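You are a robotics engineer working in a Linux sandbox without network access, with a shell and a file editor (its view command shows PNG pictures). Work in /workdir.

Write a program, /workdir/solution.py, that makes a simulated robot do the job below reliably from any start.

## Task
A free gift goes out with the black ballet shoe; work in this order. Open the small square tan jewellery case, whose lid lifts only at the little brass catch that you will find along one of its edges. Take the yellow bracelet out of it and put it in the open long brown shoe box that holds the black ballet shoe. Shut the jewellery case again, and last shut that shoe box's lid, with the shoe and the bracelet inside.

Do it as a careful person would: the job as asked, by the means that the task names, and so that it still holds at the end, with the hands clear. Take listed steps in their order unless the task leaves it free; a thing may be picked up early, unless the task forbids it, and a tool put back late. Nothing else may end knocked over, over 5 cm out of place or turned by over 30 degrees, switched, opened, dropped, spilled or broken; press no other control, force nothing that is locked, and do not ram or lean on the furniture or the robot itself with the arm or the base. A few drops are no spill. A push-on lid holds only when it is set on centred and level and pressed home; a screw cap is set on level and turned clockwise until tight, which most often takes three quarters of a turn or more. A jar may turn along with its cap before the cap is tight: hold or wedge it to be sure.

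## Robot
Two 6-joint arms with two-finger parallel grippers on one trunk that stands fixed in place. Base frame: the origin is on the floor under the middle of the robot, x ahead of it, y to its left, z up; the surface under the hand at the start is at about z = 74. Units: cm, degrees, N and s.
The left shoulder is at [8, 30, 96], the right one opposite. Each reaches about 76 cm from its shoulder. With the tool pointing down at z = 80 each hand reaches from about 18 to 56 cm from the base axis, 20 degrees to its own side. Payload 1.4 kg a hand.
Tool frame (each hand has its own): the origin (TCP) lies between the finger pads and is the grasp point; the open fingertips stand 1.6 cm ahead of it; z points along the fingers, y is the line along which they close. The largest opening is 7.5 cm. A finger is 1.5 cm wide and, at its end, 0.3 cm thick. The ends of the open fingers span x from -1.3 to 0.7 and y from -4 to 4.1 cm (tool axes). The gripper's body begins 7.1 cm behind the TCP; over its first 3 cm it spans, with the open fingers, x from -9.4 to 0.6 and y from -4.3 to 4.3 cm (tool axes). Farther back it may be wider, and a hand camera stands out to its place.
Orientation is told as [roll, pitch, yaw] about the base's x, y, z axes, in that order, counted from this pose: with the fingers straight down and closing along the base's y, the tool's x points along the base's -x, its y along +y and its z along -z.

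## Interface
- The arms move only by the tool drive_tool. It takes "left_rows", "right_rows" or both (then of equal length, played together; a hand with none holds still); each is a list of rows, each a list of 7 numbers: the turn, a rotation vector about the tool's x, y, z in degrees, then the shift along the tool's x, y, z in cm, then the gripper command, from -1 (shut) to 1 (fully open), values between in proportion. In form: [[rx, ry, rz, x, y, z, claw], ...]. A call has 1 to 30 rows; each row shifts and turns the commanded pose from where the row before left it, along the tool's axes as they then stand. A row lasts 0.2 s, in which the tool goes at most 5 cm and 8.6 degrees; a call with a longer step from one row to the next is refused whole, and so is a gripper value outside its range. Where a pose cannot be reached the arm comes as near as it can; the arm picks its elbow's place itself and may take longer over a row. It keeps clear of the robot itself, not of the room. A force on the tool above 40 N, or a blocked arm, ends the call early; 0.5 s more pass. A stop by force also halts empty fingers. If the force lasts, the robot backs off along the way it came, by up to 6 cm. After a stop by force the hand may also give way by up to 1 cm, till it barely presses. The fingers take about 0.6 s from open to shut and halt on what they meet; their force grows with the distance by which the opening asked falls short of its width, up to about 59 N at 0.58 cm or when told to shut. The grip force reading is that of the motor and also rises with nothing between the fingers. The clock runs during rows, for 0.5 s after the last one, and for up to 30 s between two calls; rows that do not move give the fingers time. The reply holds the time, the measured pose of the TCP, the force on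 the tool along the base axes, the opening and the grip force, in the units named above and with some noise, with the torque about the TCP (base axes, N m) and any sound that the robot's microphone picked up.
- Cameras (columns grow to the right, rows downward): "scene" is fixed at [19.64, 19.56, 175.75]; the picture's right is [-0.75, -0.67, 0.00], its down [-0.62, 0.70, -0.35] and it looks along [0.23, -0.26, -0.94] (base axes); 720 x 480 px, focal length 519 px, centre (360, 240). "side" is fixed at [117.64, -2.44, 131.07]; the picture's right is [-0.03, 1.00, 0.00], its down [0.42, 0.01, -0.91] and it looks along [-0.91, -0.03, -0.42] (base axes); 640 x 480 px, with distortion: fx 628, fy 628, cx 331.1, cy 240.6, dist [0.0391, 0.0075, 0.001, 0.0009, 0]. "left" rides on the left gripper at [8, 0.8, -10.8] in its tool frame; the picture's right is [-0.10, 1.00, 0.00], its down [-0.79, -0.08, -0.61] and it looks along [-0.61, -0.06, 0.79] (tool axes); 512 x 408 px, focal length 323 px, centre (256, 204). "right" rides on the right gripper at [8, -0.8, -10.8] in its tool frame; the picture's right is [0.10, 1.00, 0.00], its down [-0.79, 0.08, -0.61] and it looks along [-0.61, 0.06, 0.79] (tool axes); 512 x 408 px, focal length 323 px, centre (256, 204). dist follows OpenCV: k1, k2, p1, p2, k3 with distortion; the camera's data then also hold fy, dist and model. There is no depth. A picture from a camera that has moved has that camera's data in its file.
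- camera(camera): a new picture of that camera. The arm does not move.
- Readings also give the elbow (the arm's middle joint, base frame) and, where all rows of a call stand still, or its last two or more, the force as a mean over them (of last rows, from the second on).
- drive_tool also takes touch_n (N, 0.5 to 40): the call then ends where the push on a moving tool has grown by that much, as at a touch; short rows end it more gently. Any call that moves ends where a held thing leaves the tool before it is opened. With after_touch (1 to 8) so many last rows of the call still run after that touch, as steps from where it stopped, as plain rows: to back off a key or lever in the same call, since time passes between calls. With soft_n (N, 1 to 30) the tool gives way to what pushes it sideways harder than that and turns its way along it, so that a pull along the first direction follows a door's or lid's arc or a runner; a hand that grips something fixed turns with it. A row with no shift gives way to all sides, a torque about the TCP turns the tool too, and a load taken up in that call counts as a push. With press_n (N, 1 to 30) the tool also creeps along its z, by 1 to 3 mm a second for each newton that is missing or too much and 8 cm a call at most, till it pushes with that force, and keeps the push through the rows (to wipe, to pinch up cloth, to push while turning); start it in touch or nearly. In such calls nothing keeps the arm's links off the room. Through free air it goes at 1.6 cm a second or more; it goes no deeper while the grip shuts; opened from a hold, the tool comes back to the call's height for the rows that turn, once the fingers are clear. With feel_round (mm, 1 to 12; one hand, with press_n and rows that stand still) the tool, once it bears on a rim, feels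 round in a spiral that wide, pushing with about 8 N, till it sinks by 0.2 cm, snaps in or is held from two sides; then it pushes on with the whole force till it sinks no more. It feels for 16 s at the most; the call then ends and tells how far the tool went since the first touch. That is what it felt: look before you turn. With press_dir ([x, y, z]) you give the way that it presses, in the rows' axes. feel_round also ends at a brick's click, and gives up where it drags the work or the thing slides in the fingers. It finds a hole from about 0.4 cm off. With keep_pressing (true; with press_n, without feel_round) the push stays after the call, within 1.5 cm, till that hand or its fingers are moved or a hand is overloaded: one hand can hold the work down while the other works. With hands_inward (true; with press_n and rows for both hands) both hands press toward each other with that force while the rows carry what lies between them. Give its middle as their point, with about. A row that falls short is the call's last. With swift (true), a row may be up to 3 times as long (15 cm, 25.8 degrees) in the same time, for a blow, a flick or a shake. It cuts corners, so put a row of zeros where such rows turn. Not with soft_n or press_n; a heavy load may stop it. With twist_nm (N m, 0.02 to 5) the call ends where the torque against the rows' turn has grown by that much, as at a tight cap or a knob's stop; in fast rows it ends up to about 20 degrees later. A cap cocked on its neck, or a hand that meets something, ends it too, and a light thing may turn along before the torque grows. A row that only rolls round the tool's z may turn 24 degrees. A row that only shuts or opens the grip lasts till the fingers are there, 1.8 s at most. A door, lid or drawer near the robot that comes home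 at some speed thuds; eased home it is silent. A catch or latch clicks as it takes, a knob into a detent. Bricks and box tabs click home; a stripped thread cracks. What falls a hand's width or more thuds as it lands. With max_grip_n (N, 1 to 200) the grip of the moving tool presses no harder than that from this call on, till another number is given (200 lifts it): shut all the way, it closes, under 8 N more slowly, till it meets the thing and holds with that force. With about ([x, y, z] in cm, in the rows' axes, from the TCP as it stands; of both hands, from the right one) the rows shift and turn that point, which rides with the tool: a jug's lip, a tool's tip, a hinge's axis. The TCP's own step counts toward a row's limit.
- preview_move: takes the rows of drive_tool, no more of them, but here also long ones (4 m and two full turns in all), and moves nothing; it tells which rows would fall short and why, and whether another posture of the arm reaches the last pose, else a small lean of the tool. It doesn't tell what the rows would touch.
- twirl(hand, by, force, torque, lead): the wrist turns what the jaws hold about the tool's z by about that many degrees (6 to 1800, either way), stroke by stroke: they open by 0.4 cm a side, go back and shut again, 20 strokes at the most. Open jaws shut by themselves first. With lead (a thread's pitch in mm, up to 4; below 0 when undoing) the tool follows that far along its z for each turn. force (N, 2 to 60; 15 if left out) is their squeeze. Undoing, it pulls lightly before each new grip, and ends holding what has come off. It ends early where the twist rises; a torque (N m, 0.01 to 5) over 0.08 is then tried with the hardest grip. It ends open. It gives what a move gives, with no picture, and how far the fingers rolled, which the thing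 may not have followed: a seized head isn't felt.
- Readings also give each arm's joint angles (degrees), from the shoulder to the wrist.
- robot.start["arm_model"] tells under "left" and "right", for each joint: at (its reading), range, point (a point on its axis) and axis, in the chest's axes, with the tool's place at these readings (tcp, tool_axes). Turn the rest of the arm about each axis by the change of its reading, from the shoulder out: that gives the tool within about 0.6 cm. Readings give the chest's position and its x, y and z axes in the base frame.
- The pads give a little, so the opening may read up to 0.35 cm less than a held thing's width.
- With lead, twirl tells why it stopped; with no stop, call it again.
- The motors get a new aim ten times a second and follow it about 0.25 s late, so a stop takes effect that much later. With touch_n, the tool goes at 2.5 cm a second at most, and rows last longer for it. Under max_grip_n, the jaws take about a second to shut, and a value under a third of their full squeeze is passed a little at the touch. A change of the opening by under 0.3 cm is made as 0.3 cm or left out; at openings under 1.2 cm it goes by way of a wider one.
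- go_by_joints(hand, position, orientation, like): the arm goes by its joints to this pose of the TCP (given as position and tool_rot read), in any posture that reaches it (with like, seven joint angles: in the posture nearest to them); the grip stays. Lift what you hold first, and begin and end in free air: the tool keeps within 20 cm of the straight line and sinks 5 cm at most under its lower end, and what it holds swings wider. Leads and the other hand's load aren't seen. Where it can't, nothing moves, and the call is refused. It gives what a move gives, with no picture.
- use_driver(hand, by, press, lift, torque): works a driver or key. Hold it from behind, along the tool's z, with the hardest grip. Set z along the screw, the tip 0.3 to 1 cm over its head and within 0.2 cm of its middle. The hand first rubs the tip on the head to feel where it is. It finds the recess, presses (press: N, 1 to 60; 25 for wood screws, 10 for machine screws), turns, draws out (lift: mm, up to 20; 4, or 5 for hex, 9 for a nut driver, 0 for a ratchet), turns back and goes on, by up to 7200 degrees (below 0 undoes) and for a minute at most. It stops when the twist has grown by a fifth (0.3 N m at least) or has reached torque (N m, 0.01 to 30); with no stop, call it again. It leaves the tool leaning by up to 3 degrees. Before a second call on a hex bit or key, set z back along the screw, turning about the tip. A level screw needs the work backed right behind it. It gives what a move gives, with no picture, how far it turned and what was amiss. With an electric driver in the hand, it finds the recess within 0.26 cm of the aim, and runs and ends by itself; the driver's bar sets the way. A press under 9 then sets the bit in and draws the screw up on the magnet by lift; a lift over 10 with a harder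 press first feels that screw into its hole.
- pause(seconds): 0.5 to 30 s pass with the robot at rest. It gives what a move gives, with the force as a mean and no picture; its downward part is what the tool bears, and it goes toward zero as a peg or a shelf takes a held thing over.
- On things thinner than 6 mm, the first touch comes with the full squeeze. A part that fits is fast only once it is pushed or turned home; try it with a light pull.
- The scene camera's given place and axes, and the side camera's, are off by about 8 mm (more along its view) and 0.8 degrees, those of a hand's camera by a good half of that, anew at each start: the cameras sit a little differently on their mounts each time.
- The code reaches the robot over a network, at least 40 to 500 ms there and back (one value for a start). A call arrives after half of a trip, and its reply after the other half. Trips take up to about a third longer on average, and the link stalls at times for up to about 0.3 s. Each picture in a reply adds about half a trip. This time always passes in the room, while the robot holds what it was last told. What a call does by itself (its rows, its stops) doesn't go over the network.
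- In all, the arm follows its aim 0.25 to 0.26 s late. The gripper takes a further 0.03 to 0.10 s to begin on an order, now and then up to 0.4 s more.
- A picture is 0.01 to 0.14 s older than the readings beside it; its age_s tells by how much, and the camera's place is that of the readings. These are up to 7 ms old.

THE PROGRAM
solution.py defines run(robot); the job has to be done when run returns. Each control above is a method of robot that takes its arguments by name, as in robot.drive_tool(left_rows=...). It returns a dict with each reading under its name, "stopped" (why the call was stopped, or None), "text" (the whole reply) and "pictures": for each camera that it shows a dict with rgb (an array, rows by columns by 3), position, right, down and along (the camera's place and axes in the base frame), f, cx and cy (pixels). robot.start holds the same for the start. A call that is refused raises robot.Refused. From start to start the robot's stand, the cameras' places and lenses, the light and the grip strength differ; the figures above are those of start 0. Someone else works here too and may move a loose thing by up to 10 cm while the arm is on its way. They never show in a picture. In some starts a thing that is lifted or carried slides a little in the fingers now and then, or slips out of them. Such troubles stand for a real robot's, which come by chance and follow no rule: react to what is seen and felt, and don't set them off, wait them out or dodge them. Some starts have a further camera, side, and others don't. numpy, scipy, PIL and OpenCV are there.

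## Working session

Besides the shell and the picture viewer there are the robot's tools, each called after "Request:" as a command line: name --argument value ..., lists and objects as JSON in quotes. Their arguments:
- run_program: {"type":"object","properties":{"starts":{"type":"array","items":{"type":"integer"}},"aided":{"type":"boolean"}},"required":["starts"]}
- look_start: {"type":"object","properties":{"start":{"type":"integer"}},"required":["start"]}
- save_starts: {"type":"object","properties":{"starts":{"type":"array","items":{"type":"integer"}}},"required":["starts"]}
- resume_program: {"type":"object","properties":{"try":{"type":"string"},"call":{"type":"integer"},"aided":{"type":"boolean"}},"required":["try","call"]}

Start 0 reads:
time: 0.0
left_position: [30.81, 30.11, 88.48]
left_tool_rot: [0.4, -0.7, -0.2]
left_ft_force: [-0.2, -0.4, 0.4]
left_wrist_torque: [0.01, -0.01, 0.04]
left_gripper_width: 7.49
left_grasp_force: 0.0
left_joint angles: [0.0, 7.9, 0.0, 118.2, 53.2, 90.4, -0.2]
left_elbow: [11.61, 30.01, 122.21]
right_position: [39.65, -30.29, 88.45]
right_tool_rot: [-0.5, 0.2, 0.1]
right_ft_force: [-0.8, -0.9, 0.3]
right_wrist_torque: [0.02, -0.01, -0.05]
right_gripper_width: 7.49
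right_grasp_force: 0.0
right_joint angles: [-0.2, 26.8, 0.0, 93.3, 60.0, 90.5, -0.3]
right_elbow: [19.89, -30.11, 119.59]
chest position: [-0.02, 0.01, 95.99]
chest axes: [[1.0, 0.0, 0.0], [0.0, 1.0, 0.0], [0.0, 0.0, 1.0]]
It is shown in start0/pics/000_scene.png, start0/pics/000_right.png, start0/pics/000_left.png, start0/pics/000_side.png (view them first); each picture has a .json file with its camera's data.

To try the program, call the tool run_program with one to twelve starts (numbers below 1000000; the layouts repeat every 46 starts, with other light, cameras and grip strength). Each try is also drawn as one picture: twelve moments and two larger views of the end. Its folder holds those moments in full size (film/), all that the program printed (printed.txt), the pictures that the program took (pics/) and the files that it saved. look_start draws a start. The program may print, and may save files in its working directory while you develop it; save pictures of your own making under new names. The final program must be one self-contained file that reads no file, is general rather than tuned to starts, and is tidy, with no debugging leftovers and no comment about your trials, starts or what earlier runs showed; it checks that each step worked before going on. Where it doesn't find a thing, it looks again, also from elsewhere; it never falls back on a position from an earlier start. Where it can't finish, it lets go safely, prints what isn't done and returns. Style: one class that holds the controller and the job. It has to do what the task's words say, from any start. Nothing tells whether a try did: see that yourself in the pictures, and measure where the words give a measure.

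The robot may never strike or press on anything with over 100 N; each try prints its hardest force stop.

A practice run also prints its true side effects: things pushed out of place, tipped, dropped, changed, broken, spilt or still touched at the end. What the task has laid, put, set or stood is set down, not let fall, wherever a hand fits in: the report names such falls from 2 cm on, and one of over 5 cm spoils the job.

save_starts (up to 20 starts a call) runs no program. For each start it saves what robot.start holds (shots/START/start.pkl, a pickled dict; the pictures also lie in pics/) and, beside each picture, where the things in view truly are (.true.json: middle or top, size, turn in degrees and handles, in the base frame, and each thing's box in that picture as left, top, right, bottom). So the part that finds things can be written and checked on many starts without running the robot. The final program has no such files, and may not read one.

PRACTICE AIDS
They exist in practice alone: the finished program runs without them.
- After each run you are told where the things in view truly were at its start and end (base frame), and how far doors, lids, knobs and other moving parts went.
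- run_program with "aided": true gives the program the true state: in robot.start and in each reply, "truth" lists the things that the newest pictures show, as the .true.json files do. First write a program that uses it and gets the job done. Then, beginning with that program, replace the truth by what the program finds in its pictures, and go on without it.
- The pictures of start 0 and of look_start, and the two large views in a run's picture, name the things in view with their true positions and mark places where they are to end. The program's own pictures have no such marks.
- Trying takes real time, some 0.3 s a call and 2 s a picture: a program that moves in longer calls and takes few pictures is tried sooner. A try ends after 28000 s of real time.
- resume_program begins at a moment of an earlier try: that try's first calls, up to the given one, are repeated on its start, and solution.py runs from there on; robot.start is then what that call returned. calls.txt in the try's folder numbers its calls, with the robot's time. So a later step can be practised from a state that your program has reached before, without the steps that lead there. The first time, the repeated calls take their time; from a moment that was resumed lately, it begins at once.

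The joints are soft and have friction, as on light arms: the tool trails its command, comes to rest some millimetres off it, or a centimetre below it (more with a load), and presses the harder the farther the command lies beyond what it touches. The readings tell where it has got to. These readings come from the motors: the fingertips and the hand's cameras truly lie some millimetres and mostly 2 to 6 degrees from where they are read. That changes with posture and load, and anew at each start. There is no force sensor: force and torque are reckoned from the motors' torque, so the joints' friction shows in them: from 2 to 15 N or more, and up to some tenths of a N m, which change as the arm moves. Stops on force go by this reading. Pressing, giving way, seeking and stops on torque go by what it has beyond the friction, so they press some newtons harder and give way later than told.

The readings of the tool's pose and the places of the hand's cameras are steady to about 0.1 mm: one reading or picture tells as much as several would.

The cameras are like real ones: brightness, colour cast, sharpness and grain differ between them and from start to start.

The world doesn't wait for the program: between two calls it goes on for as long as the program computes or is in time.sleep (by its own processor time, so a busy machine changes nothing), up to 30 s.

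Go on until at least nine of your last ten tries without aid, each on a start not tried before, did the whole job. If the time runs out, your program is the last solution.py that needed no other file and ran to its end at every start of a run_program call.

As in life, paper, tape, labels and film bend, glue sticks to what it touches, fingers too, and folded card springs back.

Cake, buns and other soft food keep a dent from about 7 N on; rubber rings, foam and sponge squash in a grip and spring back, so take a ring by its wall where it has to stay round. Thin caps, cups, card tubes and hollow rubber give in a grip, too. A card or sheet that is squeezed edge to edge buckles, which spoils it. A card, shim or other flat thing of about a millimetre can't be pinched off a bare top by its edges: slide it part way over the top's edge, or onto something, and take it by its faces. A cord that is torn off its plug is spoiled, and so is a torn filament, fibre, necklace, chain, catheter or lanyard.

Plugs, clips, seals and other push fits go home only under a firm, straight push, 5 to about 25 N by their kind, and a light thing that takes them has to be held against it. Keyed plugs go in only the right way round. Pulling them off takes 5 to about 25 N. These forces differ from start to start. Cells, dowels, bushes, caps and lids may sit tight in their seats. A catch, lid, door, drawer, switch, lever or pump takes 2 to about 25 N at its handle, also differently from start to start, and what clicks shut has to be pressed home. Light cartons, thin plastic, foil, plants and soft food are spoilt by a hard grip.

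```bash
cd /workdir; ls -laR . | head -50; cat start0/pics/*.json; nproc; python3 -c "import cv2, scipy, numpy; print(cv2.__version__, scipy.__version__, numpy.__version__)"
```

```text
.:
total 16
drwxr-xr-x  4 agent agent 4096 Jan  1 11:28 .
drwxr-xr-x 22 root  root  4096 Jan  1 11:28 ..
drwxr-xr-x  2 agent agent 4096 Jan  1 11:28 pics
drwxr-xr-x  3 agent agent 4096 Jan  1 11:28 start0

./pics:
total 8
drwxr-xr-x 2 agent agent 4096 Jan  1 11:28 .
drwxr-xr-x 4 agent agent 4096 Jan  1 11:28 ..

./start0:
total 12
drwxr-xr-x 3 agent agent 4096 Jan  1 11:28 .
drwxr-xr-x 4 agent agent 4096 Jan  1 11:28 ..
drwxr-xr-x 2 agent agent 4096 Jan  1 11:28 pics

./start0/pics:
total 1572
drwxr-xr-x 2 agent agent   4096 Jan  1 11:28 .
drwxr-xr-x 3 agent agent   4096 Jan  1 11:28 ..
-rw-r--r-- 1 agent agent    195 Jan  1  1970 000_left.json
-rw-r--r-- 1 agent agent 291924 Jan  1  1970 000_left.png
-rw-r--r-- 1 agent agent    196 Jan  1  1970 000_right.json
-rw-r--r-- 1 agent agent 291988 Jan  1  1970 000_right.png
-rw-r--r-- 1 agent agent    197 Jan  1  1970 000_scene.json
-rw-r--r-- 1 agent agent 502334 Jan  1  1970 000_scene.png
-rw-r--r-- 1 agent agent    273 Jan  1  1970 000_side.json
-rw-r--r-- 1 agent agent 490059 Jan  1  1970 000_side.png
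{"position": [22.74, 30.9, 99.17], "right": [0.1026, 0.9947, 0.0079], "down": [0.7801, -0.0854, 0.6197], "along": [0.6171, -0.0574, -0.7847], "f": 323.0, "cx": 256.0, "cy": 204.0, "age_s": 0.026}{"position": [31.76, -31.12, 99.28], "right": [-0.0976, 0.9952, -0.0077], "down": [0.7895, 0.0821, 0.6082], "along": [0.606, 0.0533, -0.7938], "f": 323.0, "cx": 256.0, "cy": 204.0, "age_s": 0.044}{"position": [19.64, 19.56, 175.75], "right": [-0.7463, -0.6656, 0.0], "down": [-0.6245, 0.7001, -0.3462], "along": [0.2304, -0.2584, -0.9382], "f": 519.2, "cx": 360.0, "cy": 240.0, "age_s": 0.029}{"position": [117.64, -2.44, 131.07], "right": [-0.0296, 0.9996, 0.0], "down": [0.4227, 0.0125, -0.9062], "along": [-0.9058, -0.0268, -0.4229], "f": 628.0, "cx": 331.1, "cy": 240.6, "fy": 628.0, "dist": [0.0391, 0.0075, 0.001, 0.0009, 0], "model": "radial", "age_s": 0.029}2
4.12.0 1.16.1 2.3.5
```

View /workdir/start0/pics/000_scene.png

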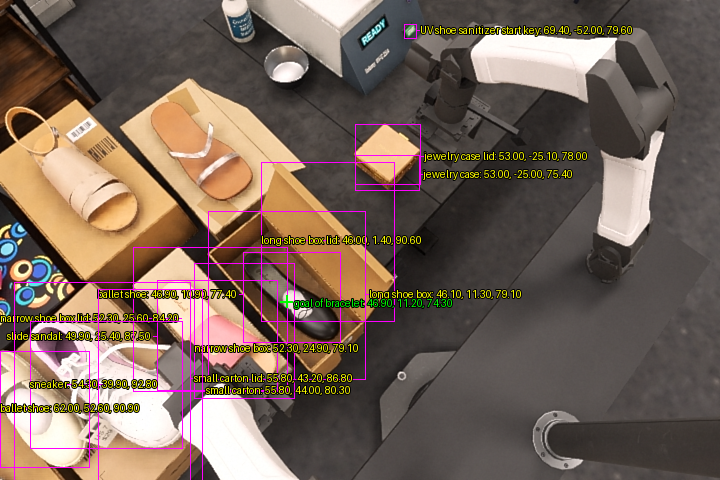

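View /workdir/start0/pics/000_right.png

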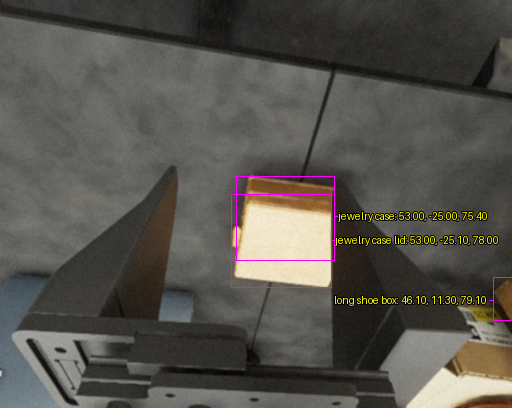

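View /workdir/start0/pics/000_left.png

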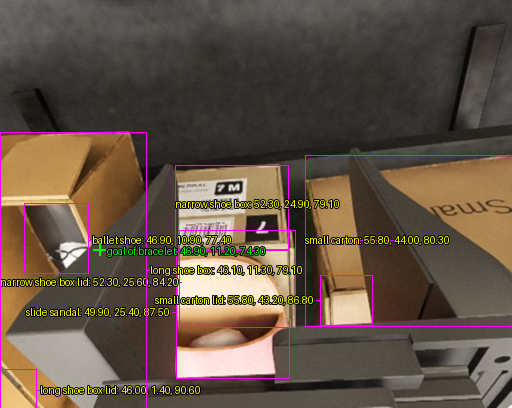

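View /workdir/start0/pics/000_side.png

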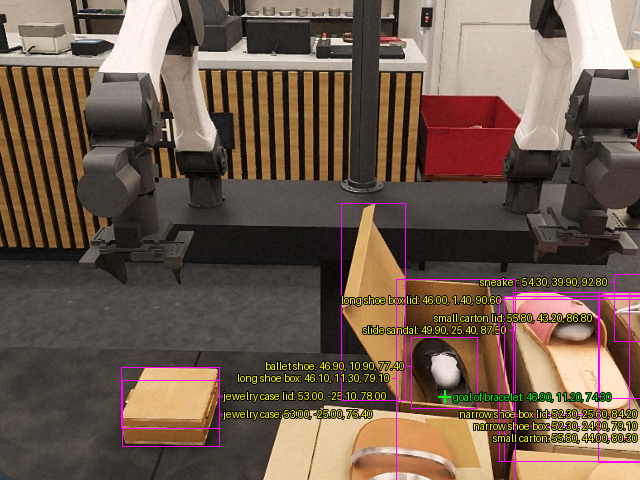

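Request:
save_starts --starts '[0,1,2,3,4,5,6,7,8,9,10,11,12,13,14,15,16,17,18,19]'

```text
shots/0: start.pkl, pics/000_scene.true.json, pics/000_right.true.json, pics/000_left.true.json, pics/000_side.true.json
shots/1: start.pkl, pics/000_scene.true.json, pics/000_right.true.json, pics/000_left.true.json, pics/000_side.true.json
shots/2: start.pkl, pics/000_scene.true.json, pics/000_right.true.json, pics/000_left.true.json, pics/000_side.true.json
shots/3: start.pkl, pics/000_scene.true.json, pics/000_right.true.json, pics/000_left.true.json, pics/000_side.true.json
shots/4: start.pkl, pics/000_scene.true.json, pics/000_right.true.json, pics/000_left.true.json, pics/000_side.true.json
shots/5: start.pkl, pics/000_scene.true.json, pics/000_right.true.json, pics/000_left.true.json, pics/000_side.true.json
shots/6: start.pkl, pics/000_scene.true.json, pics/000_right.true.json, pics/000_left.true.json, pics/000_side.true.json
shots/7: start.pkl, pics/000_scene.true.json, pics/000_right.true.json, pics/000_left.true.json, pics/000_side.true.json
shots/8: start.pkl, pics/000_scene.true.json, pics/000_right.true.json, pics/000_left.true.json, pics/000_side.true.json
shots/9: start.pkl, pics/000_scene.true.json, pics/000_right.true.json, pics/000_left.true.json, pics/000_side.true.json
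shots/10: start.pkl, pics/000_scene.true.json, pics/000_right.true.json, pics/000_left.true.json, pics/000_side.true.json
shots/11: start.pkl, pics/000_scene.true.json, pics/000_right.true.json, pics/000_left.true.json, pics/000_side.true.json
shots/12: start.pkl, pics/000_scene.true.json, pics/000_right.true.json, pics/000_left.true.json, pics/000_side.true.json
shots/13: start.pkl, pics/000_scene.true.json, pics/000_right.true.json, pics/000_left.true.json, pics/000_side.true.json
shots/14: start.pkl, pics/000_scene.true.json, pics/000_right.true.json, pics/000_left.true.json, pics/000_side.true.json
shots/15: start.pkl, pics/000_scene.true.json, pics/000_right.true.json, pics/000_left.true.json, pics/000_side.true.json
shots/16: start.pkl, pics/000_scene.true.json, pics/000_right.true.json, pics/000_left.true.json, pics/000_side.true.json
shots/17: start.pkl, pics/000_scene.true.json, pics/000_right.true.json, pics/000_left.true.json, pics/000_side.true.json
shots/18: start.pkl, pics/000_scene.true.json, pics/000_right.true.json, pics/000_left.true.json, pics/000_side.true.json
shots/19: start.pkl, pics/000_scene.true.json, pics/000_right.true.json, pics/000_left.true.json, pics/000_side.true.json
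```

Request:
save_starts --starts '[20,21,22,23,24,25,26,27,28,29,30,31,32,33,34,35,36,37,38,39]'

```text
shots/20: start.pkl, pics/000_scene.true.json, pics/000_right.true.json, pics/000_left.true.json, pics/000_side.true.json
shots/21: start.pkl, pics/000_scene.true.json, pics/000_right.true.json, pics/000_left.true.json, pics/000_side.true.json
shots/22: start.pkl, pics/000_scene.true.json, pics/000_right.true.json, pics/000_left.true.json, pics/000_side.true.json
shots/23: start.pkl, pics/000_scene.true.json, pics/000_right.true.json, pics/000_left.true.json, pics/000_side.true.json
shots/24: start.pkl, pics/000_scene.true.json, pics/000_right.true.json, pics/000_left.true.json, pics/000_side.true.json
shots/25: start.pkl, pics/000_scene.true.json, pics/000_right.true.json, pics/000_left.true.json, pics/000_side.true.json
shots/26: start.pkl, pics/000_scene.true.json, pics/000_right.true.json, pics/000_left.true.json, pics/000_side.true.json
shots/27: start.pkl, pics/000_scene.true.json, pics/000_right.true.json, pics/000_left.true.json, pics/000_side.true.json
shots/28: start.pkl, pics/000_scene.true.json, pics/000_right.true.json, pics/000_left.true.json, pics/000_side.true.json
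shots/29: start.pkl, pics/000_scene.true.json, pics/000_right.true.json, pics/000_left.true.json, pics/000_side.true.json
shots/30: start.pkl, pics/000_scene.true.json, pics/000_right.true.json, pics/000_left.true.json, pics/000_side.true.json
shots/31: start.pkl, pics/000_scene.true.json, pics/000_right.true.json, pics/000_left.true.json, pics/000_side.true.json
shots/32: start.pkl, pics/000_scene.true.json, pics/000_right.true.json, pics/000_left.true.json, pics/000_side.true.json
shots/33: start.pkl, pics/000_scene.true.json, pics/000_right.true.json, pics/000_left.true.json, pics/000_side.true.json
shots/34: start.pkl, pics/000_scene.true.json, pics/000_right.true.json, pics/000_left.true.json, pics/000_side.true.json
shots/35: start.pkl, pics/000_scene.true.json, pics/000_right.true.json, pics/000_left.true.json, pics/000_side.true.json
shots/36: start.pkl, pics/000_scene.true.json, pics/000_right.true.json, pics/000_left.true.json, pics/000_side.true.json
shots/37: start.pkl, pics/000_scene.true.json, pics/000_right.true.json, pics/000_left.true.json, pics/000_side.true.json
shots/38: start.pkl, pics/000_scene.true.json, pics/000_right.true.json, pics/000_left.true.json, pics/000_side.true.json
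shots/39: start.pkl, pics/000_scene.true.json, pics/000_right.true.json, pics/000_left.true.json, pics/000_side.true.json
```

```bash
cd /workdir; ls shots shots/0 shots/0/pics; cat shots/0/pics/000_scene.true.json; echo; python3 -c "
import pickle
s=pickle.load(open('shots/0/start.pkl','rb'))
for k,v in s.items():
    if k=='pictures':
        for c,p in v.items(): print(c,{a:(b if a!='rgb' else b.shape) for a,b in p.items()})
    else: print(k,':',v)
"
```

```text
shots:
0
1
10
11
12
13
14
15
16
17
18
19
2
20
21
22
23
24
25
26
27
28
29
3
30
31
32
33
34
35
36
37
38
39
4
5
6
7
8
9

shots/0:
pics
start.pkl

shots/0/pics:
000_left.json
000_left.png
000_left.true.json
000_right.json
000_right.png
000_right.true.json
000_scene.json
000_scene.png
000_scene.true.json
000_side.json
000_side.png
000_side.true.json
{"time_s": 0.0, "things": [{"name": "jewelry case lid", "centre": [53.0, -25.1, 78.0], "handles": [[53.0, -30.4, 77.4]], "moves": "turns", "axis": [-1.0, 0.0, 0.0], "pivot": [53.0, -20.0, 76.8], "now": -0.0, "shut_open": [0.0, 100.0], "box": [355, 124, 420, 184]}, {"name": "long shoe box", "top": [46.9, 11.2, 74.3], "size": [11.8, 28.2], "yaw": -96.0}, {"name": "long shoe box lid", "centre": [46.0, 1.4, 90.6], "handles": [[45.7, -0.9, 96.1]], "moves": "turns", "axis": [1.0, -0.1, 0.0], "pivot": [46.3, 4.8, 84.3], "now": 120.0, "shut_open": [0.0, 150.0], "box": [261, 162, 394, 321]}, {"name": "slide sandal", "centre": [49.9, 25.4, 87.5], "size": [9.5, 25.4, 6.0], "yaw": -91.0, "tilt": 0, "foot_top_z": [84.5, 90.5], "box": [157, 280, 277, 390]}, {"name": "jewelry case", "centre": [53.0, -25.0, 75.4], "size": [10.0, 10.0, 2.8], "yaw": 0.0, "tilt": 0, "foot_top_z": [74.0, 76.8], "box": [355, 155, 419, 190]}, {"name": "narrow shoe box lid", "centre": [52.3, 25.6, 84.2], "handles":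 [[52.6, 30.5, 83.5]], "moves": "turns", "axis": [1.0, -0.05, 0.0], "pivot": [52.0, 19.6, 84.3], "now": -0.0, "shut_open": [0.0, 150.0], "box": [133, 247, 287, 391]}, {"name": "narrow shoe box", "centre": [52.3, 24.9, 79.1], "size": [10.6, 30.0, 10.2], "yaw": -93.0, "tilt": 0, "foot_top_z": [74.0, 84.2], "box": [194, 263, 294, 398]}, {"name": "sneaker", "centre": [54.3, 39.9, 92.8], "size": [17.8, 26.8, 11.7], "yaw": -87.0, "tilt": 0, "foot_top_z": [87.0, 98.7], "box": [30, 321, 182, 448]}, {"name": "long shoe box", "centre": [46.1, 11.3, 79.1], "size": [12.8, 30.8, 10.2], "yaw": -96.0, "tilt": 0, "foot_top_z": [74.0, 84.2], "box": [208, 211, 365, 379]}, {"name": "ballet shoe", "centre": [46.9, 10.9, 77.4], "size": [7.6, 23.6, 6.1], "yaw": -90.0, "tilt": 0, "foot_top_z": [74.3, 80.4], "box": [243, 252, 340, 342]}, {"name": "small carton lid", "centre": [55.8, 43.2, 86.8], "handles": [[56.0, 33.1, 86.0]], "moves": "turns", "axis": [-1.0, -0.02, 0.0], "pivot": [55.6, 54.6, 86.8], "now": -0.0, "shut_open": [0.0, 150.0], "box": [14, 282, 190, 480]}, {"name": "small carton", "centre": [55.8, 44.0, 80.3], "size": [21.2, 33.0, 12.7], "yaw": -89.0, "tilt": 0, "foot_top_z": [74.0, 86.7], "box": [98, 289, 202, 480]}, {"name": "UV shoe sanitizer start key", "centre": [69.4, -52.0, 79.6], "handles": [[69.0, -52.0, 79.8]], "moves": "slides", "axis": [0.85, 0.0, -0.52], "now": -0.0, "shut_open": [0.0, 0.5], "box": [404, 24, 416, 38]}, {"name": "ballet shoe", "centre": [62.0, 52.6, 90.9], "size": [7.9, 23.9, 7.8], "yaw": -88.0, "tilt": 0, "foot_top_z": [87.0, 94.8], "box": [0, 351, 89, 467]}]}
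stopped : None
text : time: 0.0
left_position: [30.81, 30.11, 88.48]
left_tool_rot: [0.4, -0.7, -0.2]
left_ft_force: [-0.2, -0.4, 0.4]
left_wrist_torque: [0.01, -0.01, 0.04]
left_gripper_width: 7.49
left_grasp_force: 0.0
left_joint angles: [0.0, 7.9, 0.0, 118.2, 53.2, 90.4, -0.2]
left_elbow: [11.61, 30.01, 122.21]
right_position: [39.65, -30.29, 88.45]
right_tool_rot: [-0.5, 0.2, 0.1]
right_ft_force: [-0.8, -0.9, 0.3]
right_wrist_torque: [0.02, -0.01, -0.05]
right_gripper_width: 7.49
right_grasp_force: 0.0
right_joint angles: [-0.2, 26.8, 0.0, 93.3, 60.0, 90.5, -0.3]
right_elbow: [19.89, -30.11, 119.59]
chest position: [-0.02, 0.01, 95.99]
chest axes: [[1.0, 0.0, 0.0], [0.0, 1.0, 0.0], [0.0, 0.0, 1.0]]
time : 0.0
left_position : [30.81, 30.11, 88.48]
left_tool_rot : [0.4, -0.7, -0.2]
left_ft_force : [-0.2, -0.4, 0.4]
left_wrist_torque : [0.01, -0.01, 0.04]
left_gripper_width : 7.49
left_grasp_force : 0.0
left_joint angles : [0.0, 7.9, 0.0, 118.2, 53.2, 90.4, -0.2]
left_elbow : [11.61, 30.01, 122.21]
right_position : [39.65, -30.29, 88.45]
right_tool_rot : [-0.5, 0.2, 0.1]
right_ft_force : [-0.8, -0.9, 0.3]
right_wrist_torque : [0.02, -0.01, -0.05]
right_gripper_width : 7.49
right_grasp_force : 0.0
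right_joint angles : [-0.2, 26.8, 0.0, 93.3, 60.0, 90.5, -0.3]
right_elbow : [19.89, -30.11, 119.59]
chest position : [-0.02, 0.01, 95.99]
chest axes : [[1.0, 0.0, 0.0], [0.0, 1.0, 0.0], [0.0, 0.0, 1.0]]
scene {'position': array([ 19.64,  19.56, 175.75]), 'right': array([-0.7463, -0.6656,  0.    ]), 'down': array([-0.6245,  0.7001, -0.3462]), 'along': array([ 0.2304, -0.2584, -0.9382]), 'f': 519.2, 'cx': 360.0, 'cy': 240.0, 'age_s': 0.029, 'rgb': (480, 720, 3)}
right {'position': array([ 31.76, -31.12,  99.28]), 'right': array([-0.0976,  0.9952, -0.0077]), 'down': array([0.7895, 0.0821, 0.6082]), 'along': array([ 0.606 ,  0.0533, -0.7938]), 'f': 323.0, 'cx': 256.0, 'cy': 204.0, 'age_s': 0.044, 'rgb': (408, 512, 3)}
left {'position': array([22.74, 30.9 , 99.17]), 'right': array([0.1026, 0.9947, 0.0079]), 'down': array([ 0.7801, -0.0854,  0.6197]), 'along': array([ 0.6171, -0.0574, -0.7847]), 'f': 323.0, 'cx': 256.0, 'cy': 204.0, 'age_s': 0.026, 'rgb': (408, 512, 3)}
side {'position': array([117.64,  -2.44, 131.07]), 'right': array([-0.0296,  0.9996,  0.    ]), 'down': array([ 0.4227,  0.0125, -0.9062]), 'along': array([-0.9058, -0.0268, -0.4229]), 'f': 628.0, 'cx': 331.1, 'cy': 240.6, 'fy': 628.0, 'dist': array([0.0391, 0.0075, 0.001 , 0.0009, 0.    ]), 'model': 'radial', 'age_s': 0.029, 'rgb': (480, 640, 3)}
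arm_model : {'left': {'at': [0.05, 7.88, 0.0, 118.22, 53.22, 90.36, -0.18], 'range': [[-148.0, 173.0], [-88.0, 118.0], [0.0, 0.0], [2.0, 175.0], [-88.0, 88.0], [2.0, 178.0], [-118.0, 118.0]], 'point': [[6.0, 30.0, -4.09], [8.0, 30.0, 0.0], [8.0, 30.0, 0.0], [11.62, 29.99, 26.15], [34.95, 29.97, 16.56], [38.99, 29.97, 9.21], [35.08, 30.0, 5.63]], 'axis': [[0.0, 0.0, -1.0], [0.0009, 1.0, 0.0], [0.0, 0.0, 0.0], [0.0009, 1.0, 0.0], [0.0009, 1.0, 0.0], [0.9999, -0.0009, 0.0118], [-0.0118, -0.0064, 0.9999]], 'slides': [False, False, False, False, False, False, False], 'tcp': [30.83, 30.1, -7.52], 'tool_axes': [[-0.9999, 0.004, -0.0118], [0.0039, 1.0, 0.0064], [0.0118, 0.0064, -0.9999]]}, 'right': {'at': [-0.23, 26.84, 0.0, 93.28, 60.04, 90.47, -0.31], 'range': [[-148.0, 173.0], [-88.0, 118.0], [0.0, 0.0], [2.0, 175.0], [-88.0, 88.0], [2.0, 178.0], [-118.0, 118.0]], 'point': [[6.0, -30.0, -4.09], [8.0, -30.01, 0.0], [8.0, -30.01, 0.0], [19.92, -30.05, 23.56], [44.12, -30.15, 16.45], [48.05, -30.17, 9.04], [44.09, -30.18, 5.52]], 'axis': [[0.0, 0.0, 1.0], [0.004, 1.0, 0.0], [0.0, 0.0, 0.0], [0.004, 1.0, 0.0], [0.004, 1.0, 0.0], [-1.0, 0.004, 0.0028], [-0.0028, -0.0082, -1.0]], 'slides': [False, False, False, False, False, False, False], 'tcp': [39.65, -30.29, -7.56], 'tool_axes': [[-1.0, -0.0014, 0.0028], [-0.0014, 1.0, -0.0082], [-0.0028, -0.0082, -1.0]]}}
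```

Request:
save_starts --starts '[40,41,42,43,44,45]'

```text
shots/40: start.pkl, pics/000_scene.true.json, pics/000_right.true.json, pics/000_left.true.json, pics/000_side.true.json
shots/41: start.pkl, pics/000_scene.true.json, pics/000_right.true.json, pics/000_left.true.json, pics/000_side.true.json
shots/42: start.pkl, pics/000_scene.true.json, pics/000_right.true.json, pics/000_left.true.json, pics/000_side.true.json
shots/43: start.pkl, pics/000_scene.true.json, pics/000_right.true.json, pics/000_left.true.json, pics/000_side.true.json
shots/44: start.pkl, pics/000_scene.true.json, pics/000_right.true.json, pics/000_left.true.json, pics/000_side.true.json
shots/45: start.pkl, pics/000_scene.true.json, pics/000_right.true.json, pics/000_left.true.json, pics/000_side.true.json
```

```bash
cd /workdir; mkdir -p dev; cat > dev/summ.py <<'E'
import json,pickle,glob,numpy as np
for s in range(46):
    try: st=pickle.load(open(f'shots/{s}/start.pkl','rb'))
    except Exception as e: continue
    th={}
    for c in st['pictures']:
        for t in json.load(open(f'shots/{s}/pics/000_{c}.true.json'))['things']:
            k=t['name']+('_top' if 'top' in t else '')
            th.setdefault(k,t)
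    c=th.get('jewelry case');l=th.get('jewelry case lid');b=th.get('long shoe box');bl=th.get('long shoe box lid')
    print(s,list(st['pictures']),st['left_position'],st['right_position'])
    print('   case',c and (c['centre'],c['size'],c['yaw']),'lid',l and (l['centre'],l['handles'],l['pivot'],l['axis'],l['shut_open']))
    print('   box',b and (b['centre'],b['size'],b['yaw']),'lid',bl and (bl['handles'],bl['pivot'],bl['axis'],bl['now']))
E
python3 dev/summ.py
```

```text
0 ['scene', 'right', 'left', 'side'] [30.81, 30.11, 88.48] [39.65, -30.29, 88.45]
   case ([53.0, -25.0, 75.4], [10.0, 10.0, 2.8], 0.0) lid ([53.0, -25.1, 78.0], [[53.0, -30.4, 77.4]], [53.0, -20.0, 76.8], [-1.0, 0.0, 0.0], [0.0, 100.0])
   box ([46.1, 11.3, 79.1], [12.8, 30.8, 10.2], -96.0) lid ([[45.7, -0.9, 96.1]], [46.3, 4.8, 84.3], [1.0, -0.1, 0.0], 120.0)
1 ['scene', 'right', 'left', 'side'] [30.73, 30.02, 88.83] [39.63, -29.86, 88.43]
   case ([48.0, -20.0, 75.4], [10.0, 10.0, 2.8], 0.0) lid ([48.0, -20.1, 78.0], [[48.0, -25.4, 77.4]], [48.0, -15.0, 76.8], [-1.0, 0.0, 0.0], [0.0, 100.0])
   box ([41.1, 16.3, 79.1], [12.8, 30.8, 10.2], -96.0) lid ([[40.7, 4.1, 96.1]], [41.3, 9.8, 84.3], [1.0, -0.1, 0.0], 120.0)
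2 ['scene', 'right', 'left', 'side'] [39.71, 30.31, 88.5] [39.58, -30.27, 88.43]
   case ([53.0, -15.0, 75.4], [10.0, 10.0, 2.8], 0.0) lid ([53.0, -15.1, 78.0], [[53.0, -20.4, 77.4]], [53.0, -10.0, 76.8], [-1.0, 0.0, 0.0], [0.0, 100.0])
   box ([46.1, 21.3, 79.1], [12.8, 30.8, 10.2], -96.0) lid ([[45.7, 9.1, 96.1]], [46.3, 14.8, 84.3], [1.0, -0.1, 0.0], 120.0)
3 ['scene', 'right', 'left', 'side'] [39.8, 29.61, 88.54] [39.79, -29.96, 88.45]
   case ([53.0, -20.0, 75.4], [10.0, 10.0, 2.8], 0.0) lid ([53.0, -20.1, 78.0], [[53.0, -25.4, 77.4]], [53.0, -15.0, 76.8], [-1.0, 0.0, 0.0], [0.0, 100.0])
   box ([46.1, 16.3, 79.1], [12.8, 30.8, 10.2], -96.0) lid ([[45.7, 4.1, 96.1]], [46.3, 9.8, 84.3], [1.0, -0.1, 0.0], 120.0)
4 ['scene', 'right', 'left', 'side'] [30.67, 30.23, 88.52] [39.75, -30.13, 88.46]
   case ([53.0, -25.0, 75.4], [10.0, 10.0, 2.8], 0.0) lid ([53.0, -25.1, 78.0], [[53.0, -30.4, 77.4]], [53.0, -20.0, 76.8], [-1.0, 0.0, 0.0], [0.0, 100.0])
   box ([46.1, 11.3, 79.1], [12.8, 30.8, 10.2], -96.0) lid ([[45.7, -0.9, 96.1]], [46.3, 4.8, 84.3], [1.0, -0.1, 0.0], 120.0)
5 ['scene', 'right', 'left', 'side'] [30.5, 30.01, 88.43] [39.39, -30.01, 88.41]
   case ([48.0, -20.0, 75.4], [10.0, 10.0, 2.8], 0.0) lid ([48.0, -20.1, 78.0], [[48.0, -25.4, 77.4]], [48.0, -15.0, 76.8], [-1.0, 0.0, 0.0], [0.0, 100.0])
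   box ([41.1, 16.3, 79.1], [12.8, 30.8, 10.2], -96.0) lid ([[40.7, 4.1, 96.1]], [41.3, 9.8, 84.3], [1.0, -0.1, 0.0], 120.0)
6 ['scene', 'right', 'left', 'side'] [39.77, 29.82, 88.54] [39.85, -29.97, 88.46]
   case ([53.0, -15.0, 75.4], [10.0, 10.0, 2.8], 0.0) lid ([53.0, -15.1, 78.0], [[53.0, -20.4, 77.4]], [53.0, -10.0, 76.8], [-1.0, 0.0, 0.0], [0.0, 100.0])
   box ([46.1, 21.3, 79.1], [12.8, 30.8, 10.2], -96.0) lid ([[45.7, 9.1, 96.1]], [46.3, 14.8, 84.3], [1.0, -0.1, 0.0], 120.0)
7 ['scene', 'right', 'left', 'side'] [39.75, 30.29, 88.52] [39.76, -30.3, 88.41]
   case ([53.0, -20.0, 75.4], [10.0, 10.0, 2.8], 0.0) lid ([53.0, -20.1, 78.0], [[53.0, -25.4, 77.4]], [53.0, -15.0, 76.8], [-1.0, 0.0, 0.0], [0.0, 100.0])
   box ([46.1, 16.3, 79.1], [12.8, 30.8, 10.2], -96.0) lid ([[45.7, 4.1, 96.1]], [46.3, 9.8, 84.3], [1.0, -0.1, 0.0], 120.0)
8 ['scene', 'right', 'left', 'side'] [30.59, 30.19, 88.46] [39.35, -30.07, 88.45]
   case ([53.0, -25.0, 75.4], [10.0, 10.0, 2.8], 0.0) lid ([53.0, -25.1, 78.0], [[53.0, -30.4, 77.4]], [53.0, -20.0, 76.8], [-1.0, 0.0, 0.0], [0.0, 100.0])
   box ([46.1, 11.3, 79.1], [12.8, 30.8, 10.2], -96.0) lid ([[45.7, -0.9, 96.1]], [46.3, 4.8, 84.3], [1.0, -0.1, 0.0], 120.0)
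9 ['scene', 'right', 'left', 'side'] [30.72, 29.79, 88.5] [39.81, -29.88, 88.43]
   case ([48.0, -20.0, 75.4], [10.0, 10.0, 2.8], 0.0) lid ([48.0, -20.1, 78.0], [[48.0, -25.4, 77.4]], [48.0, -15.0, 76.8], [-1.0, 0.0, 0.0], [0.0, 100.0])
   box ([41.1, 16.3, 79.1], [12.8, 30.8, 10.2], -96.0) lid ([[40.7, 4.1, 96.1]], [41.3, 9.8, 84.3], [1.0, -0.1, 0.0], 120.0)
10 ['scene', 'right', 'left', 'side'] [39.65, 29.97, 88.59] [39.82, -30.28, 88.46]
   case ([53.0, -15.0, 75.4], [10.0, 10.0, 2.8], 0.0) lid ([53.0, -15.1, 78.0], [[53.0, -20.4, 77.4]], [53.0, -10.0, 76.8], [-1.0, 0.0, 0.0], [0.0, 100.0])
   box ([46.1, 21.3, 79.1], [12.8, 30.8, 10.2], -96.0) lid ([[45.7, 9.1, 96.1]], [46.3, 14.8, 84.3], [1.0, -0.1, 0.0], 120.0)
11 ['scene', 'right', 'left', 'side'] [39.7, 29.96, 88.51] [39.76, -29.99, 88.43]
   case ([53.0, -20.0, 75.4], [10.0, 10.0, 2.8], 0.0) lid ([53.0, -20.1, 78.0], [[53.0, -25.4, 77.4]], [53.0, -15.0, 76.8], [-1.0, 0.0, 0.0], [0.0, 100.0])
   box ([46.1, 16.3, 79.1], [12.8, 30.8, 10.2], -96.0) lid ([[45.7, 4.1, 96.1]], [46.3, 9.8, 84.3], [1.0, -0.1, 0.0], 120.0)
12 ['scene', 'right', 'left', 'side'] [30.65, 30.24, 88.44] [39.61, -30.06, 88.41]
   case ([53.0, -25.0, 75.4], [10.0, 10.0, 2.8], 0.0) lid ([53.0, -25.1, 78.0], [[53.0, -30.4, 77.4]], [53.0, -20.0, 76.8], [-1.0, 0.0, 0.0], [0.0, 100.0])
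   box ([46.1, 11.3, 79.1], [12.8, 30.8, 10.2], -96.0) lid ([[45.7, -0.9, 96.1]], [46.3, 4.8, 84.3], [1.0, -0.1, 0.0], 120.0)
13 ['scene', 'right', 'left', 'side'] [30.68, 30.24, 88.46] [39.64, -30.08, 88.43]
   case ([48.0, -20.0, 75.4], [10.0, 10.0, 2.8], 0.0) lid ([48.0, -20.1, 78.0], [[48.0, -25.4, 77.4]], [48.0, -15.0, 76.8], [-1.0, 0.0, 0.0], [0.0, 100.0])
   box ([41.1, 16.3, 79.1], [12.8, 30.8, 10.2], -96.0) lid ([[40.7, 4.1, 96.1]], [41.3, 9.8, 84.3], [1.0, -0.1, 0.0], 120.0)
14 ['scene', 'right', 'left', 'side'] [39.77, 30.07, 88.6] [39.88, -30.28, 88.46]
   case ([53.0, -15.0, 75.4], [10.0, 10.0, 2.8], 0.0) lid ([53.0, -15.1, 78.0], [[53.0, -20.4, 77.4]], [53.0, -10.0, 76.8], [-1.0, 0.0, 0.0], [0.0, 100.0])
   box ([46.1, 21.3, 79.1], [12.8, 30.8, 10.2], -96.0) lid ([[45.7, 9.1, 96.1]], [46.3, 14.8, 84.3], [1.0, -0.1, 0.0], 120.0)
15 ['scene', 'right', 'left', 'side'] [39.65, 30.27, 88.51] [39.82, -30.27, 88.42]
   case ([53.0, -20.0, 75.4], [10.0, 10.0, 2.8], 0.0) lid ([53.0, -20.1, 78.0], [[53.0, -25.4, 77.4]], [53.0, -15.0, 76.8], [-1.0, 0.0, 0.0], [0.0, 100.0])
   box ([46.1, 16.3, 79.1], [12.8, 30.8, 10.2], -96.0) lid ([[45.7, 4.1, 96.1]], [46.3, 9.8, 84.3], [1.0, -0.1, 0.0], 120.0)
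16 ['scene', 'right', 'left', 'side'] [30.66, 30.27, 88.49] [39.79, -30.32, 88.46]
   case ([53.0, -25.0, 75.4], [10.0, 10.0, 2.8], 0.0) lid ([53.0, -25.1, 78.0], [[53.0, -30.4, 77.4]], [53.0, -20.0, 76.8], [-1.0, 0.0, 0.0], [0.0, 100.0])
   box ([46.1, 11.3, 79.1], [12.8, 30.8, 10.2], -96.0) lid ([[45.7, -0.9, 96.1]], [46.3, 4.8, 84.3], [1.0, -0.1, 0.0], 120.0)
17 ['scene', 'right', 'left', 'side'] [30.56, 29.97, 88.38] [39.8, -29.92, 88.34]
   case ([48.0, -20.0, 75.4], [10.0, 10.0, 2.8], 0.0) lid ([48.0, -20.1, 78.0], [[48.0, -25.4, 77.4]], [48.0, -15.0, 76.8], [-1.0, 0.0, 0.0], [0.0, 100.0])
   box ([41.1, 16.3, 79.1], [12.8, 30.8, 10.2], -96.0) lid ([[40.7, 4.1, 96.1]], [41.3, 9.8, 84.3], [1.0, -0.1, 0.0], 120.0)
18 ['scene', 'right', 'left', 'side'] [39.74, 29.93, 88.58] [39.75, -30.31, 88.44]
   case ([53.0, -15.0, 75.4], [10.0, 10.0, 2.8], 0.0) lid ([53.0, -15.1, 78.0], [[53.0, -20.4, 77.4]], [53.0, -10.0, 76.8], [-1.0, 0.0, 0.0], [0.0, 100.0])
   box ([46.1, 21.3, 79.1], [12.8, 30.8, 10.2], -96.0) lid ([[45.7, 9.1, 96.1]], [46.3, 14.8, 84.3], [1.0, -0.1, 0.0], 120.0)
19 ['scene', 'right', 'left', 'side'] [39.7, 30.11, 88.51] [39.68, -29.99, 88.42]
   case ([53.0, -20.0, 75.4], [10.0, 10.0, 2.8], 0.0) lid ([53.0, -20.1, 78.0], [[53.0, -25.4, 77.4]], [53.0, -15.0, 76.8], [-1.0, 0.0, 0.0], [0.0, 100.0])
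   box ([46.1, 16.3, 79.1], [12.8, 30.8, 10.2], -96.0) lid ([[45.7, 4.1, 96.1]], [46.3, 9.8, 84.3], [1.0, -0.1, 0.0], 120.0)
20 ['scene', 'right', 'left', 'side'] [30.4, 29.95, 88.64] [39.43, -30.3, 88.44]
   case ([53.0, -25.0, 75.4], [10.0, 10.0, 2.8], 0.0) lid ([53.0, -25.1, 78.0], [[53.0, -30.4, 77.4]], [53.0, -20.0, 76.8], [-1.0, 0.0, 0.0], [0.0, 100.0])
   box ([46.1, 11.3, 79.1], [12.8, 30.8, 10.2], -96.0) lid ([[45.7, -0.9, 96.1]], [46.3, 4.8, 84.3], [1.0, -0.1, 0.0], 120.0)
21 ['scene', 'right', 'left', 'side'] [30.63, 29.97, 88.52] [39.32, -29.97, 88.44]
   case ([48.0, -20.0, 75.4], [10.0, 10.0, 2.8], 0.0) lid ([48.0, -20.1, 78.0], [[48.0, -25.4, 77.4]], [48.0, -15.0, 76.8], [-1.0, 0.0, 0.0], [0.0, 100.0])
   box ([41.1, 16.3, 79.1], [12.8, 30.8, 10.2], -96.0) lid ([[40.7, 4.1, 96.1]], [41.3, 9.8, 84.3], [1.0, -0.1, 0.0], 120.0)
22 ['scene', 'right', 'left', 'side'] [39.62, 30.28, 88.69] [39.84, -30.23, 88.48]
   case ([53.0, -15.0, 75.4], [10.0, 10.0, 2.8], 0.0) lid ([53.0, -15.1, 78.0], [[53.0, -20.4, 77.4]], [53.0, -10.0, 76.8], [-1.0, 0.0, 0.0], [0.0, 100.0])
   box ([46.1, 21.3, 79.1], [12.8, 30.8, 10.2], -96.0) lid ([[45.7, 9.1, 96.1]], [46.3, 14.8, 84.3], [1.0, -0.1, 0.0], 120.0)
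23 ['scene', 'right', 'left', 'side'] [39.78, 29.73, 88.51] [39.76, -30.28, 88.46]
   case ([53.0, -20.0, 75.4], [10.0, 10.0, 2.8], 0.0) lid ([53.0, -20.1, 78.0], [[53.0, -25.4, 77.4]], [53.0, -15.0, 76.8], [-1.0, 0.0, 0.0], [0.0, 100.0])
   box ([46.1, 16.3, 79.1], [12.8, 30.8, 10.2], -96.0) lid ([[45.7, 4.1, 96.1]], [46.3, 9.8, 84.3], [1.0, -0.1, 0.0], 120.0)
24 ['scene', 'right', 'left', 'side'] [30.61, 29.9, 88.5] [39.72, -29.97, 88.44]
   case ([53.0, -25.0, 75.4], [10.0, 10.0, 2.8], 0.0) lid ([53.0, -25.1, 78.0], [[53.0, -30.4, 77.4]], [53.0, -20.0, 76.8], [-1.0, 0.0, 0.0], [0.0, 100.0])
   box ([46.1, 11.3, 79.1], [12.8, 30.8, 10.2], -96.0) lid ([[45.7, -0.9, 96.1]], [46.3, 4.8, 84.3], [1.0, -0.1, 0.0], 120.0)
25 ['scene', 'right', 'left', 'side'] [30.32, 30.25, 88.61] [39.76, -30.26, 88.47]
   case ([48.0, -20.0, 75.4], [10.0, 10.0, 2.8], 0.0) lid ([48.0, -20.1, 78.0], [[48.0, -25.4, 77.4]], [48.0, -15.0, 76.8], [-1.0, 0.0, 0.0], [0.0, 100.0])
   box ([41.1, 16.3, 79.1], [12.8, 30.8, 10.2], -96.0) lid ([[40.7, 4.1, 96.1]], [41.3, 9.8, 84.3], [1.0, -0.1, 0.0], 120.0)
26 ['scene', 'right', 'left', 'side'] [39.77, 29.79, 89.56] [39.79, -29.94, 88.43]
   case ([53.0, -15.0, 75.4], [10.0, 10.0, 2.8], 0.0) lid ([53.0, -15.1, 78.0], [[53.0, -20.4, 77.4]], [53.0, -10.0, 76.8], [-1.0, 0.0, 0.0], [0.0, 100.0])
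   box ([46.1, 21.3, 79.1], [12.8, 30.8, 10.2], -96.0) lid ([[45.7, 9.1, 96.1]], [46.3, 14.8, 84.3], [1.0, -0.1, 0.0], 120.0)
27 ['scene', 'right', 'left', 'side'] [39.9, 29.87, 88.52] [39.8, -29.96, 88.41]
   case ([53.0, -20.0, 75.4], [10.0, 10.0, 2.8], 0.0) lid ([53.0, -20.1, 78.0], [[53.0, -25.4, 77.4]], [53.0, -15.0, 76.8], [-1.0, 0.0, 0.0], [0.0, 100.0])
   box ([46.1, 16.3, 79.1], [12.8, 30.8, 10.2], -96.0) lid ([[45.7, 4.1, 96.1]], [46.3, 9.8, 84.3], [1.0, -0.1, 0.0], 120.0)
28 ['scene', 'right', 'left', 'side'] [30.52, 29.95, 88.73] [39.81, -29.96, 88.45]
   case ([53.0, -25.0, 75.4], [10.0, 10.0, 2.8], 0.0) lid ([53.0, -25.1, 78.0], [[53.0, -30.4, 77.4]], [53.0, -20.0, 76.8], [-1.0, 0.0, 0.0], [0.0, 100.0])
   box ([46.1, 11.3, 79.1], [12.8, 30.8, 10.2], -96.0) lid ([[45.7, -0.9, 96.1]], [46.3, 4.8, 84.3], [1.0, -0.1, 0.0], 120.0)
29 ['scene', 'right', 'left', 'side'] [30.59, 29.78, 88.47] [39.78, -29.97, 88.43]
   case ([48.0, -20.0, 75.4], [10.0, 10.0, 2.8], 0.0) lid ([48.0, -20.1, 78.0], [[48.0, -25.4, 77.4]], [48.0, -15.0, 76.8], [-1.0, 0.0, 0.0], [0.0, 100.0])
   box ([41.1, 16.3, 79.1], [12.8, 30.8, 10.2], -96.0) lid ([[40.7, 4.1, 96.1]], [41.3, 9.8, 84.3], [1.0, -0.1, 0.0], 120.0)
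30 ['scene', 'right', 'left', 'side'] [39.94, 30.08, 88.54] [39.86, -29.93, 88.45]
   case ([53.0, -15.0, 75.4], [10.0, 10.0, 2.8], 0.0) lid ([53.0, -15.1, 78.0], [[53.0, -20.4, 77.4]], [53.0, -10.0, 76.8], [-1.0, 0.0, 0.0], [0.0, 100.0])
   box ([46.1, 21.3, 79.1], [12.8, 30.8, 10.2], -96.0) lid ([[45.7, 9.1, 96.1]], [46.3, 14.8, 84.3], [1.0, -0.1, 0.0], 120.0)
31 ['scene', 'right', 'left', 'side'] [39.76, 29.69, 88.59] [39.8, -29.96, 88.45]
   case ([53.0, -20.0, 75.4], [10.0, 10.0, 2.8], 0.0) lid ([53.0, -20.1, 78.0], [[53.0, -25.4, 77.4]], [53.0, -15.0, 76.8], [-1.0, 0.0, 0.0], [0.0, 100.0])
   box ([46.1, 16.3, 79.1], [12.8, 30.8, 10.2], -96.0) lid ([[45.7, 4.1, 96.1]], [46.3, 9.8, 84.3], [1.0, -0.1, 0.0], 120.0)
32 ['scene', 'right', 'left', 'side'] [30.84, 30.01, 88.48] [39.72, -30.29, 88.45]
   case ([48.0, -20.0, 75.4], [10.0, 10.0, 2.8], 0.0) lid ([48.0, -20.1, 78.0], [[48.0, -25.4, 77.4]], [48.0, -15.0, 76.8], [-1.0, 0.0, 0.0], [0.0, 100.0])
   box ([41.1, 16.3, 79.1], [12.8, 30.8, 10.2], -96.0) lid ([[40.7, 4.1, 96.1]], [41.3, 9.8, 84.3], [1.0, -0.1, 0.0], 120.0)
33 ['scene', 'right', 'left', 'side'] [39.84, 30.28, 88.57] [39.61, -30.25, 88.42]
   case ([53.0, -15.0, 75.4], [10.0, 10.0, 2.8], 0.0) lid ([53.0, -15.1, 78.0], [[53.0, -20.4, 77.4]], [53.0, -10.0, 76.8], [-1.0, 0.0, 0.0], [0.0, 100.0])
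   box ([46.1, 21.3, 79.1], [12.8, 30.8, 10.2], -96.0) lid ([[45.7, 9.1, 96.1]], [46.3, 14.8, 84.3], [1.0, -0.1, 0.0], 120.0)
34 ['scene', 'right', 'left', 'side'] [39.71, 29.81, 88.57] [39.92, -30.02, 88.44]
   case ([53.0, -20.0, 75.4], [10.0, 10.0, 2.8], 0.0) lid ([53.0, -20.1, 78.0], [[53.0, -25.4, 77.4]], [53.0, -15.0, 76.8], [-1.0, 0.0, 0.0], [0.0, 100.0])
   box ([46.1, 16.3, 79.1], [12.8, 30.8, 10.2], -96.0) lid ([[45.7, 4.1, 96.1]], [46.3, 9.8, 84.3], [1.0, -0.1, 0.0], 120.0)
35 ['scene', 'right', 'left', 'side'] [39.37, 29.99, 88.68] [39.66, -30.3, 88.4]
   case ([53.0, -15.0, 75.4], [10.0, 10.0, 2.8], 0.0) lid ([53.0, -15.1, 78.0], [[53.0, -20.4, 77.4]], [53.0, -10.0, 76.8], [-1.0, 0.0, 0.0], [0.0, 100.0])
   box ([46.1, 21.3, 79.1], [12.8, 30.8, 10.2], -96.0) lid ([[45.7, 9.1, 96.1]], [46.3, 14.8, 84.3], [1.0, -0.1, 0.0], 120.0)
36 ['scene', 'right', 'left', 'side'] [39.71, 30.3, 88.59] [39.82, -30.1, 88.45]
   case ([53.0, -20.0, 75.4], [10.0, 10.0, 2.8], 0.0) lid ([53.0, -20.1, 78.0], [[53.0, -25.4, 77.4]], [53.0, -15.0, 76.8], [-1.0, 0.0, 0.0], [0.0, 100.0])
   box ([46.1, 16.3, 79.1], [12.8, 30.8, 10.2], -96.0) lid ([[45.7, 4.1, 96.1]], [46.3, 9.8, 84.3], [1.0, -0.1, 0.0], 120.0)
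37 ['scene', 'right', 'left', 'side'] [39.97, 30.33, 88.51] [39.82, -30.05, 88.44]
   case ([53.0, -20.0, 75.4], [10.0, 10.0, 2.8], 0.0) lid ([53.0, -20.1, 78.0], [[53.0, -25.4, 77.4]], [53.0, -15.0, 76.8], [-1.0, 0.0, 0.0], [0.0, 100.0])
   box ([46.1, 16.3, 79.1], [12.8, 30.8, 10.2], -96.0) lid ([[45.7, 4.1, 96.1]], [46.3, 9.8, 84.3], [1.0, -0.1, 0.0], 120.0)
38 ['scene', 'right', 'left', 'side'] [39.97, 30.25, 88.56] [39.46, -30.08, 88.44]
   case ([53.0, -20.0, 75.4], [10.0, 10.0, 2.8], 0.0) lid ([53.0, -20.1, 78.0], [[53.0, -25.4, 77.4]], [53.0, -15.0, 76.8], [-1.0, 0.0, 0.0], [0.0, 100.0])
   box ([46.1, 16.3, 79.1], [12.8, 30.8, 10.2], -96.0) lid ([[45.7, 4.1, 96.1]], [46.3, 9.8, 84.3], [1.0, -0.1, 0.0], 120.0)
39 ['scene', 'right', 'left', 'side'] [39.8, 30.3, 88.54] [39.79, -30.1, 88.43]
   case ([53.0, -20.0, 75.4], [10.0, 10.0, 2.8], 0.0) lid ([53.0, -20.1, 78.0], [[53.0, -25.4, 77.4]], [53.0, -15.0, 76.8], [-1.0, 0.0, 0.0], [0.0, 100.0])
   box ([46.1, 16.3, 79.1], [12.8, 30.8, 10.2], -96.0) lid ([[45.7, 4.1, 96.1]], [46.3, 9.8, 84.3], [1.0, -0.1, 0.0], 120.0)
40 ['scene', 'right', 'left', 'side'] [39.96, 29.96, 88.55] [39.41, -30.27, 88.45]
   case ([53.0, -20.0, 75.4], [10.0, 10.0, 2.8], 0.0) lid ([53.0, -20.1, 78.0], [[53.0, -25.4, 77.4]], [53.0, -15.0, 76.8], [-1.0, 0.0, 0.0], [0.0, 100.0])
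   box ([46.1, 16.3, 79.1], [12.8, 30.8, 10.2], -96.0) lid ([[45.7, 4.1, 96.1]], [46.3, 9.8, 84.3], [1.0, -0.1, 0.0], 120.0)
41 ['scene', 'right', 'left', 'side'] [39.82, 29.72, 88.47] [39.81, -30.28, 88.45]
   case ([53.0, -20.0, 75.4], [10.0, 10.0, 2.8], 0.0) lid ([53.0, -20.1, 78.0], [[53.0, -25.4, 77.4]], [53.0, -15.0, 76.8], [-1.0, 0.0, 0.0], [0.0, 100.0])
   box ([46.1, 16.3, 79.1], [12.8, 30.8, 10.2], -96.0) lid ([[45.7, 4.1, 96.1]], [46.3, 9.8, 84.3], [1.0, -0.1, 0.0], 120.0)
42 ['scene', 'right', 'left', 'side'] [39.36, 30.24, 88.93] [39.82, -30.06, 88.44]
   case ([53.0, -20.0, 75.4], [10.0, 10.0, 2.8], 0.0) lid ([53.0, -20.1, 78.0], [[53.0, -25.4, 77.4]], [53.0, -15.0, 76.8], [-1.0, 0.0, 0.0], [0.0, 100.0])
   box ([46.1, 16.3, 79.1], [12.8, 30.8, 10.2], -96.0) lid ([[45.7, 4.1, 96.1]], [46.3, 9.8, 84.3], [1.0, -0.1, 0.0], 120.0)
43 ['scene', 'right', 'left', 'side'] [39.58, 30.29, 88.9] [39.78, -29.94, 88.46]
   case ([53.0, -20.0, 75.4], [10.0, 10.0, 2.8], 0.0) lid ([53.0, -20.1, 78.0], [[53.0, -25.4, 77.4]], [53.0, -15.0, 76.8], [-1.0, 0.0, 0.0], [0.0, 100.0])
   box ([46.1, 16.3, 79.1], [12.8, 30.8, 10.2], -96.0) lid ([[45.7, 4.1, 96.1]], [46.3, 9.8, 84.3], [1.0, -0.1, 0.0], 120.0)
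44 ['scene', 'right', 'left', 'side'] [39.74, 29.75, 88.55] [39.69, -29.97, 88.43]
   case ([53.0, -20.0, 75.4], [10.0, 10.0, 2.8], 0.0) lid ([53.0, -20.1, 78.0], [[53.0, -25.4, 77.4]], [53.0, -15.0, 76.8], [-1.0, 0.0, 0.0], [0.0, 100.0])
   box ([46.1, 16.3, 79.1], [12.8, 30.8, 10.2], -96.0) lid ([[45.7, 4.1, 96.1]], [46.3, 9.8, 84.3], [1.0, -0.1, 0.0], 120.0)
45 ['scene', 'right', 'left', 'side'] [39.69, 29.79, 88.49] [39.83, -29.96, 88.42]
   case ([53.0, -20.0, 75.4], [10.0, 10.0, 2.8], 0.0) lid ([53.0, -20.1, 78.0], [[53.0, -25.4, 77.4]], [53.0, -15.0, 76.8], [-1.0, 0.0, 0.0], [0.0, 100.0])
   box ([46.1, 16.3, 79.1], [12.8, 30.8, 10.2], -96.0) lid ([[45.7, 4.1, 96.1]], [46.3, 9.8, 84.3], [1.0, -0.1, 0.0], 120.0)
```

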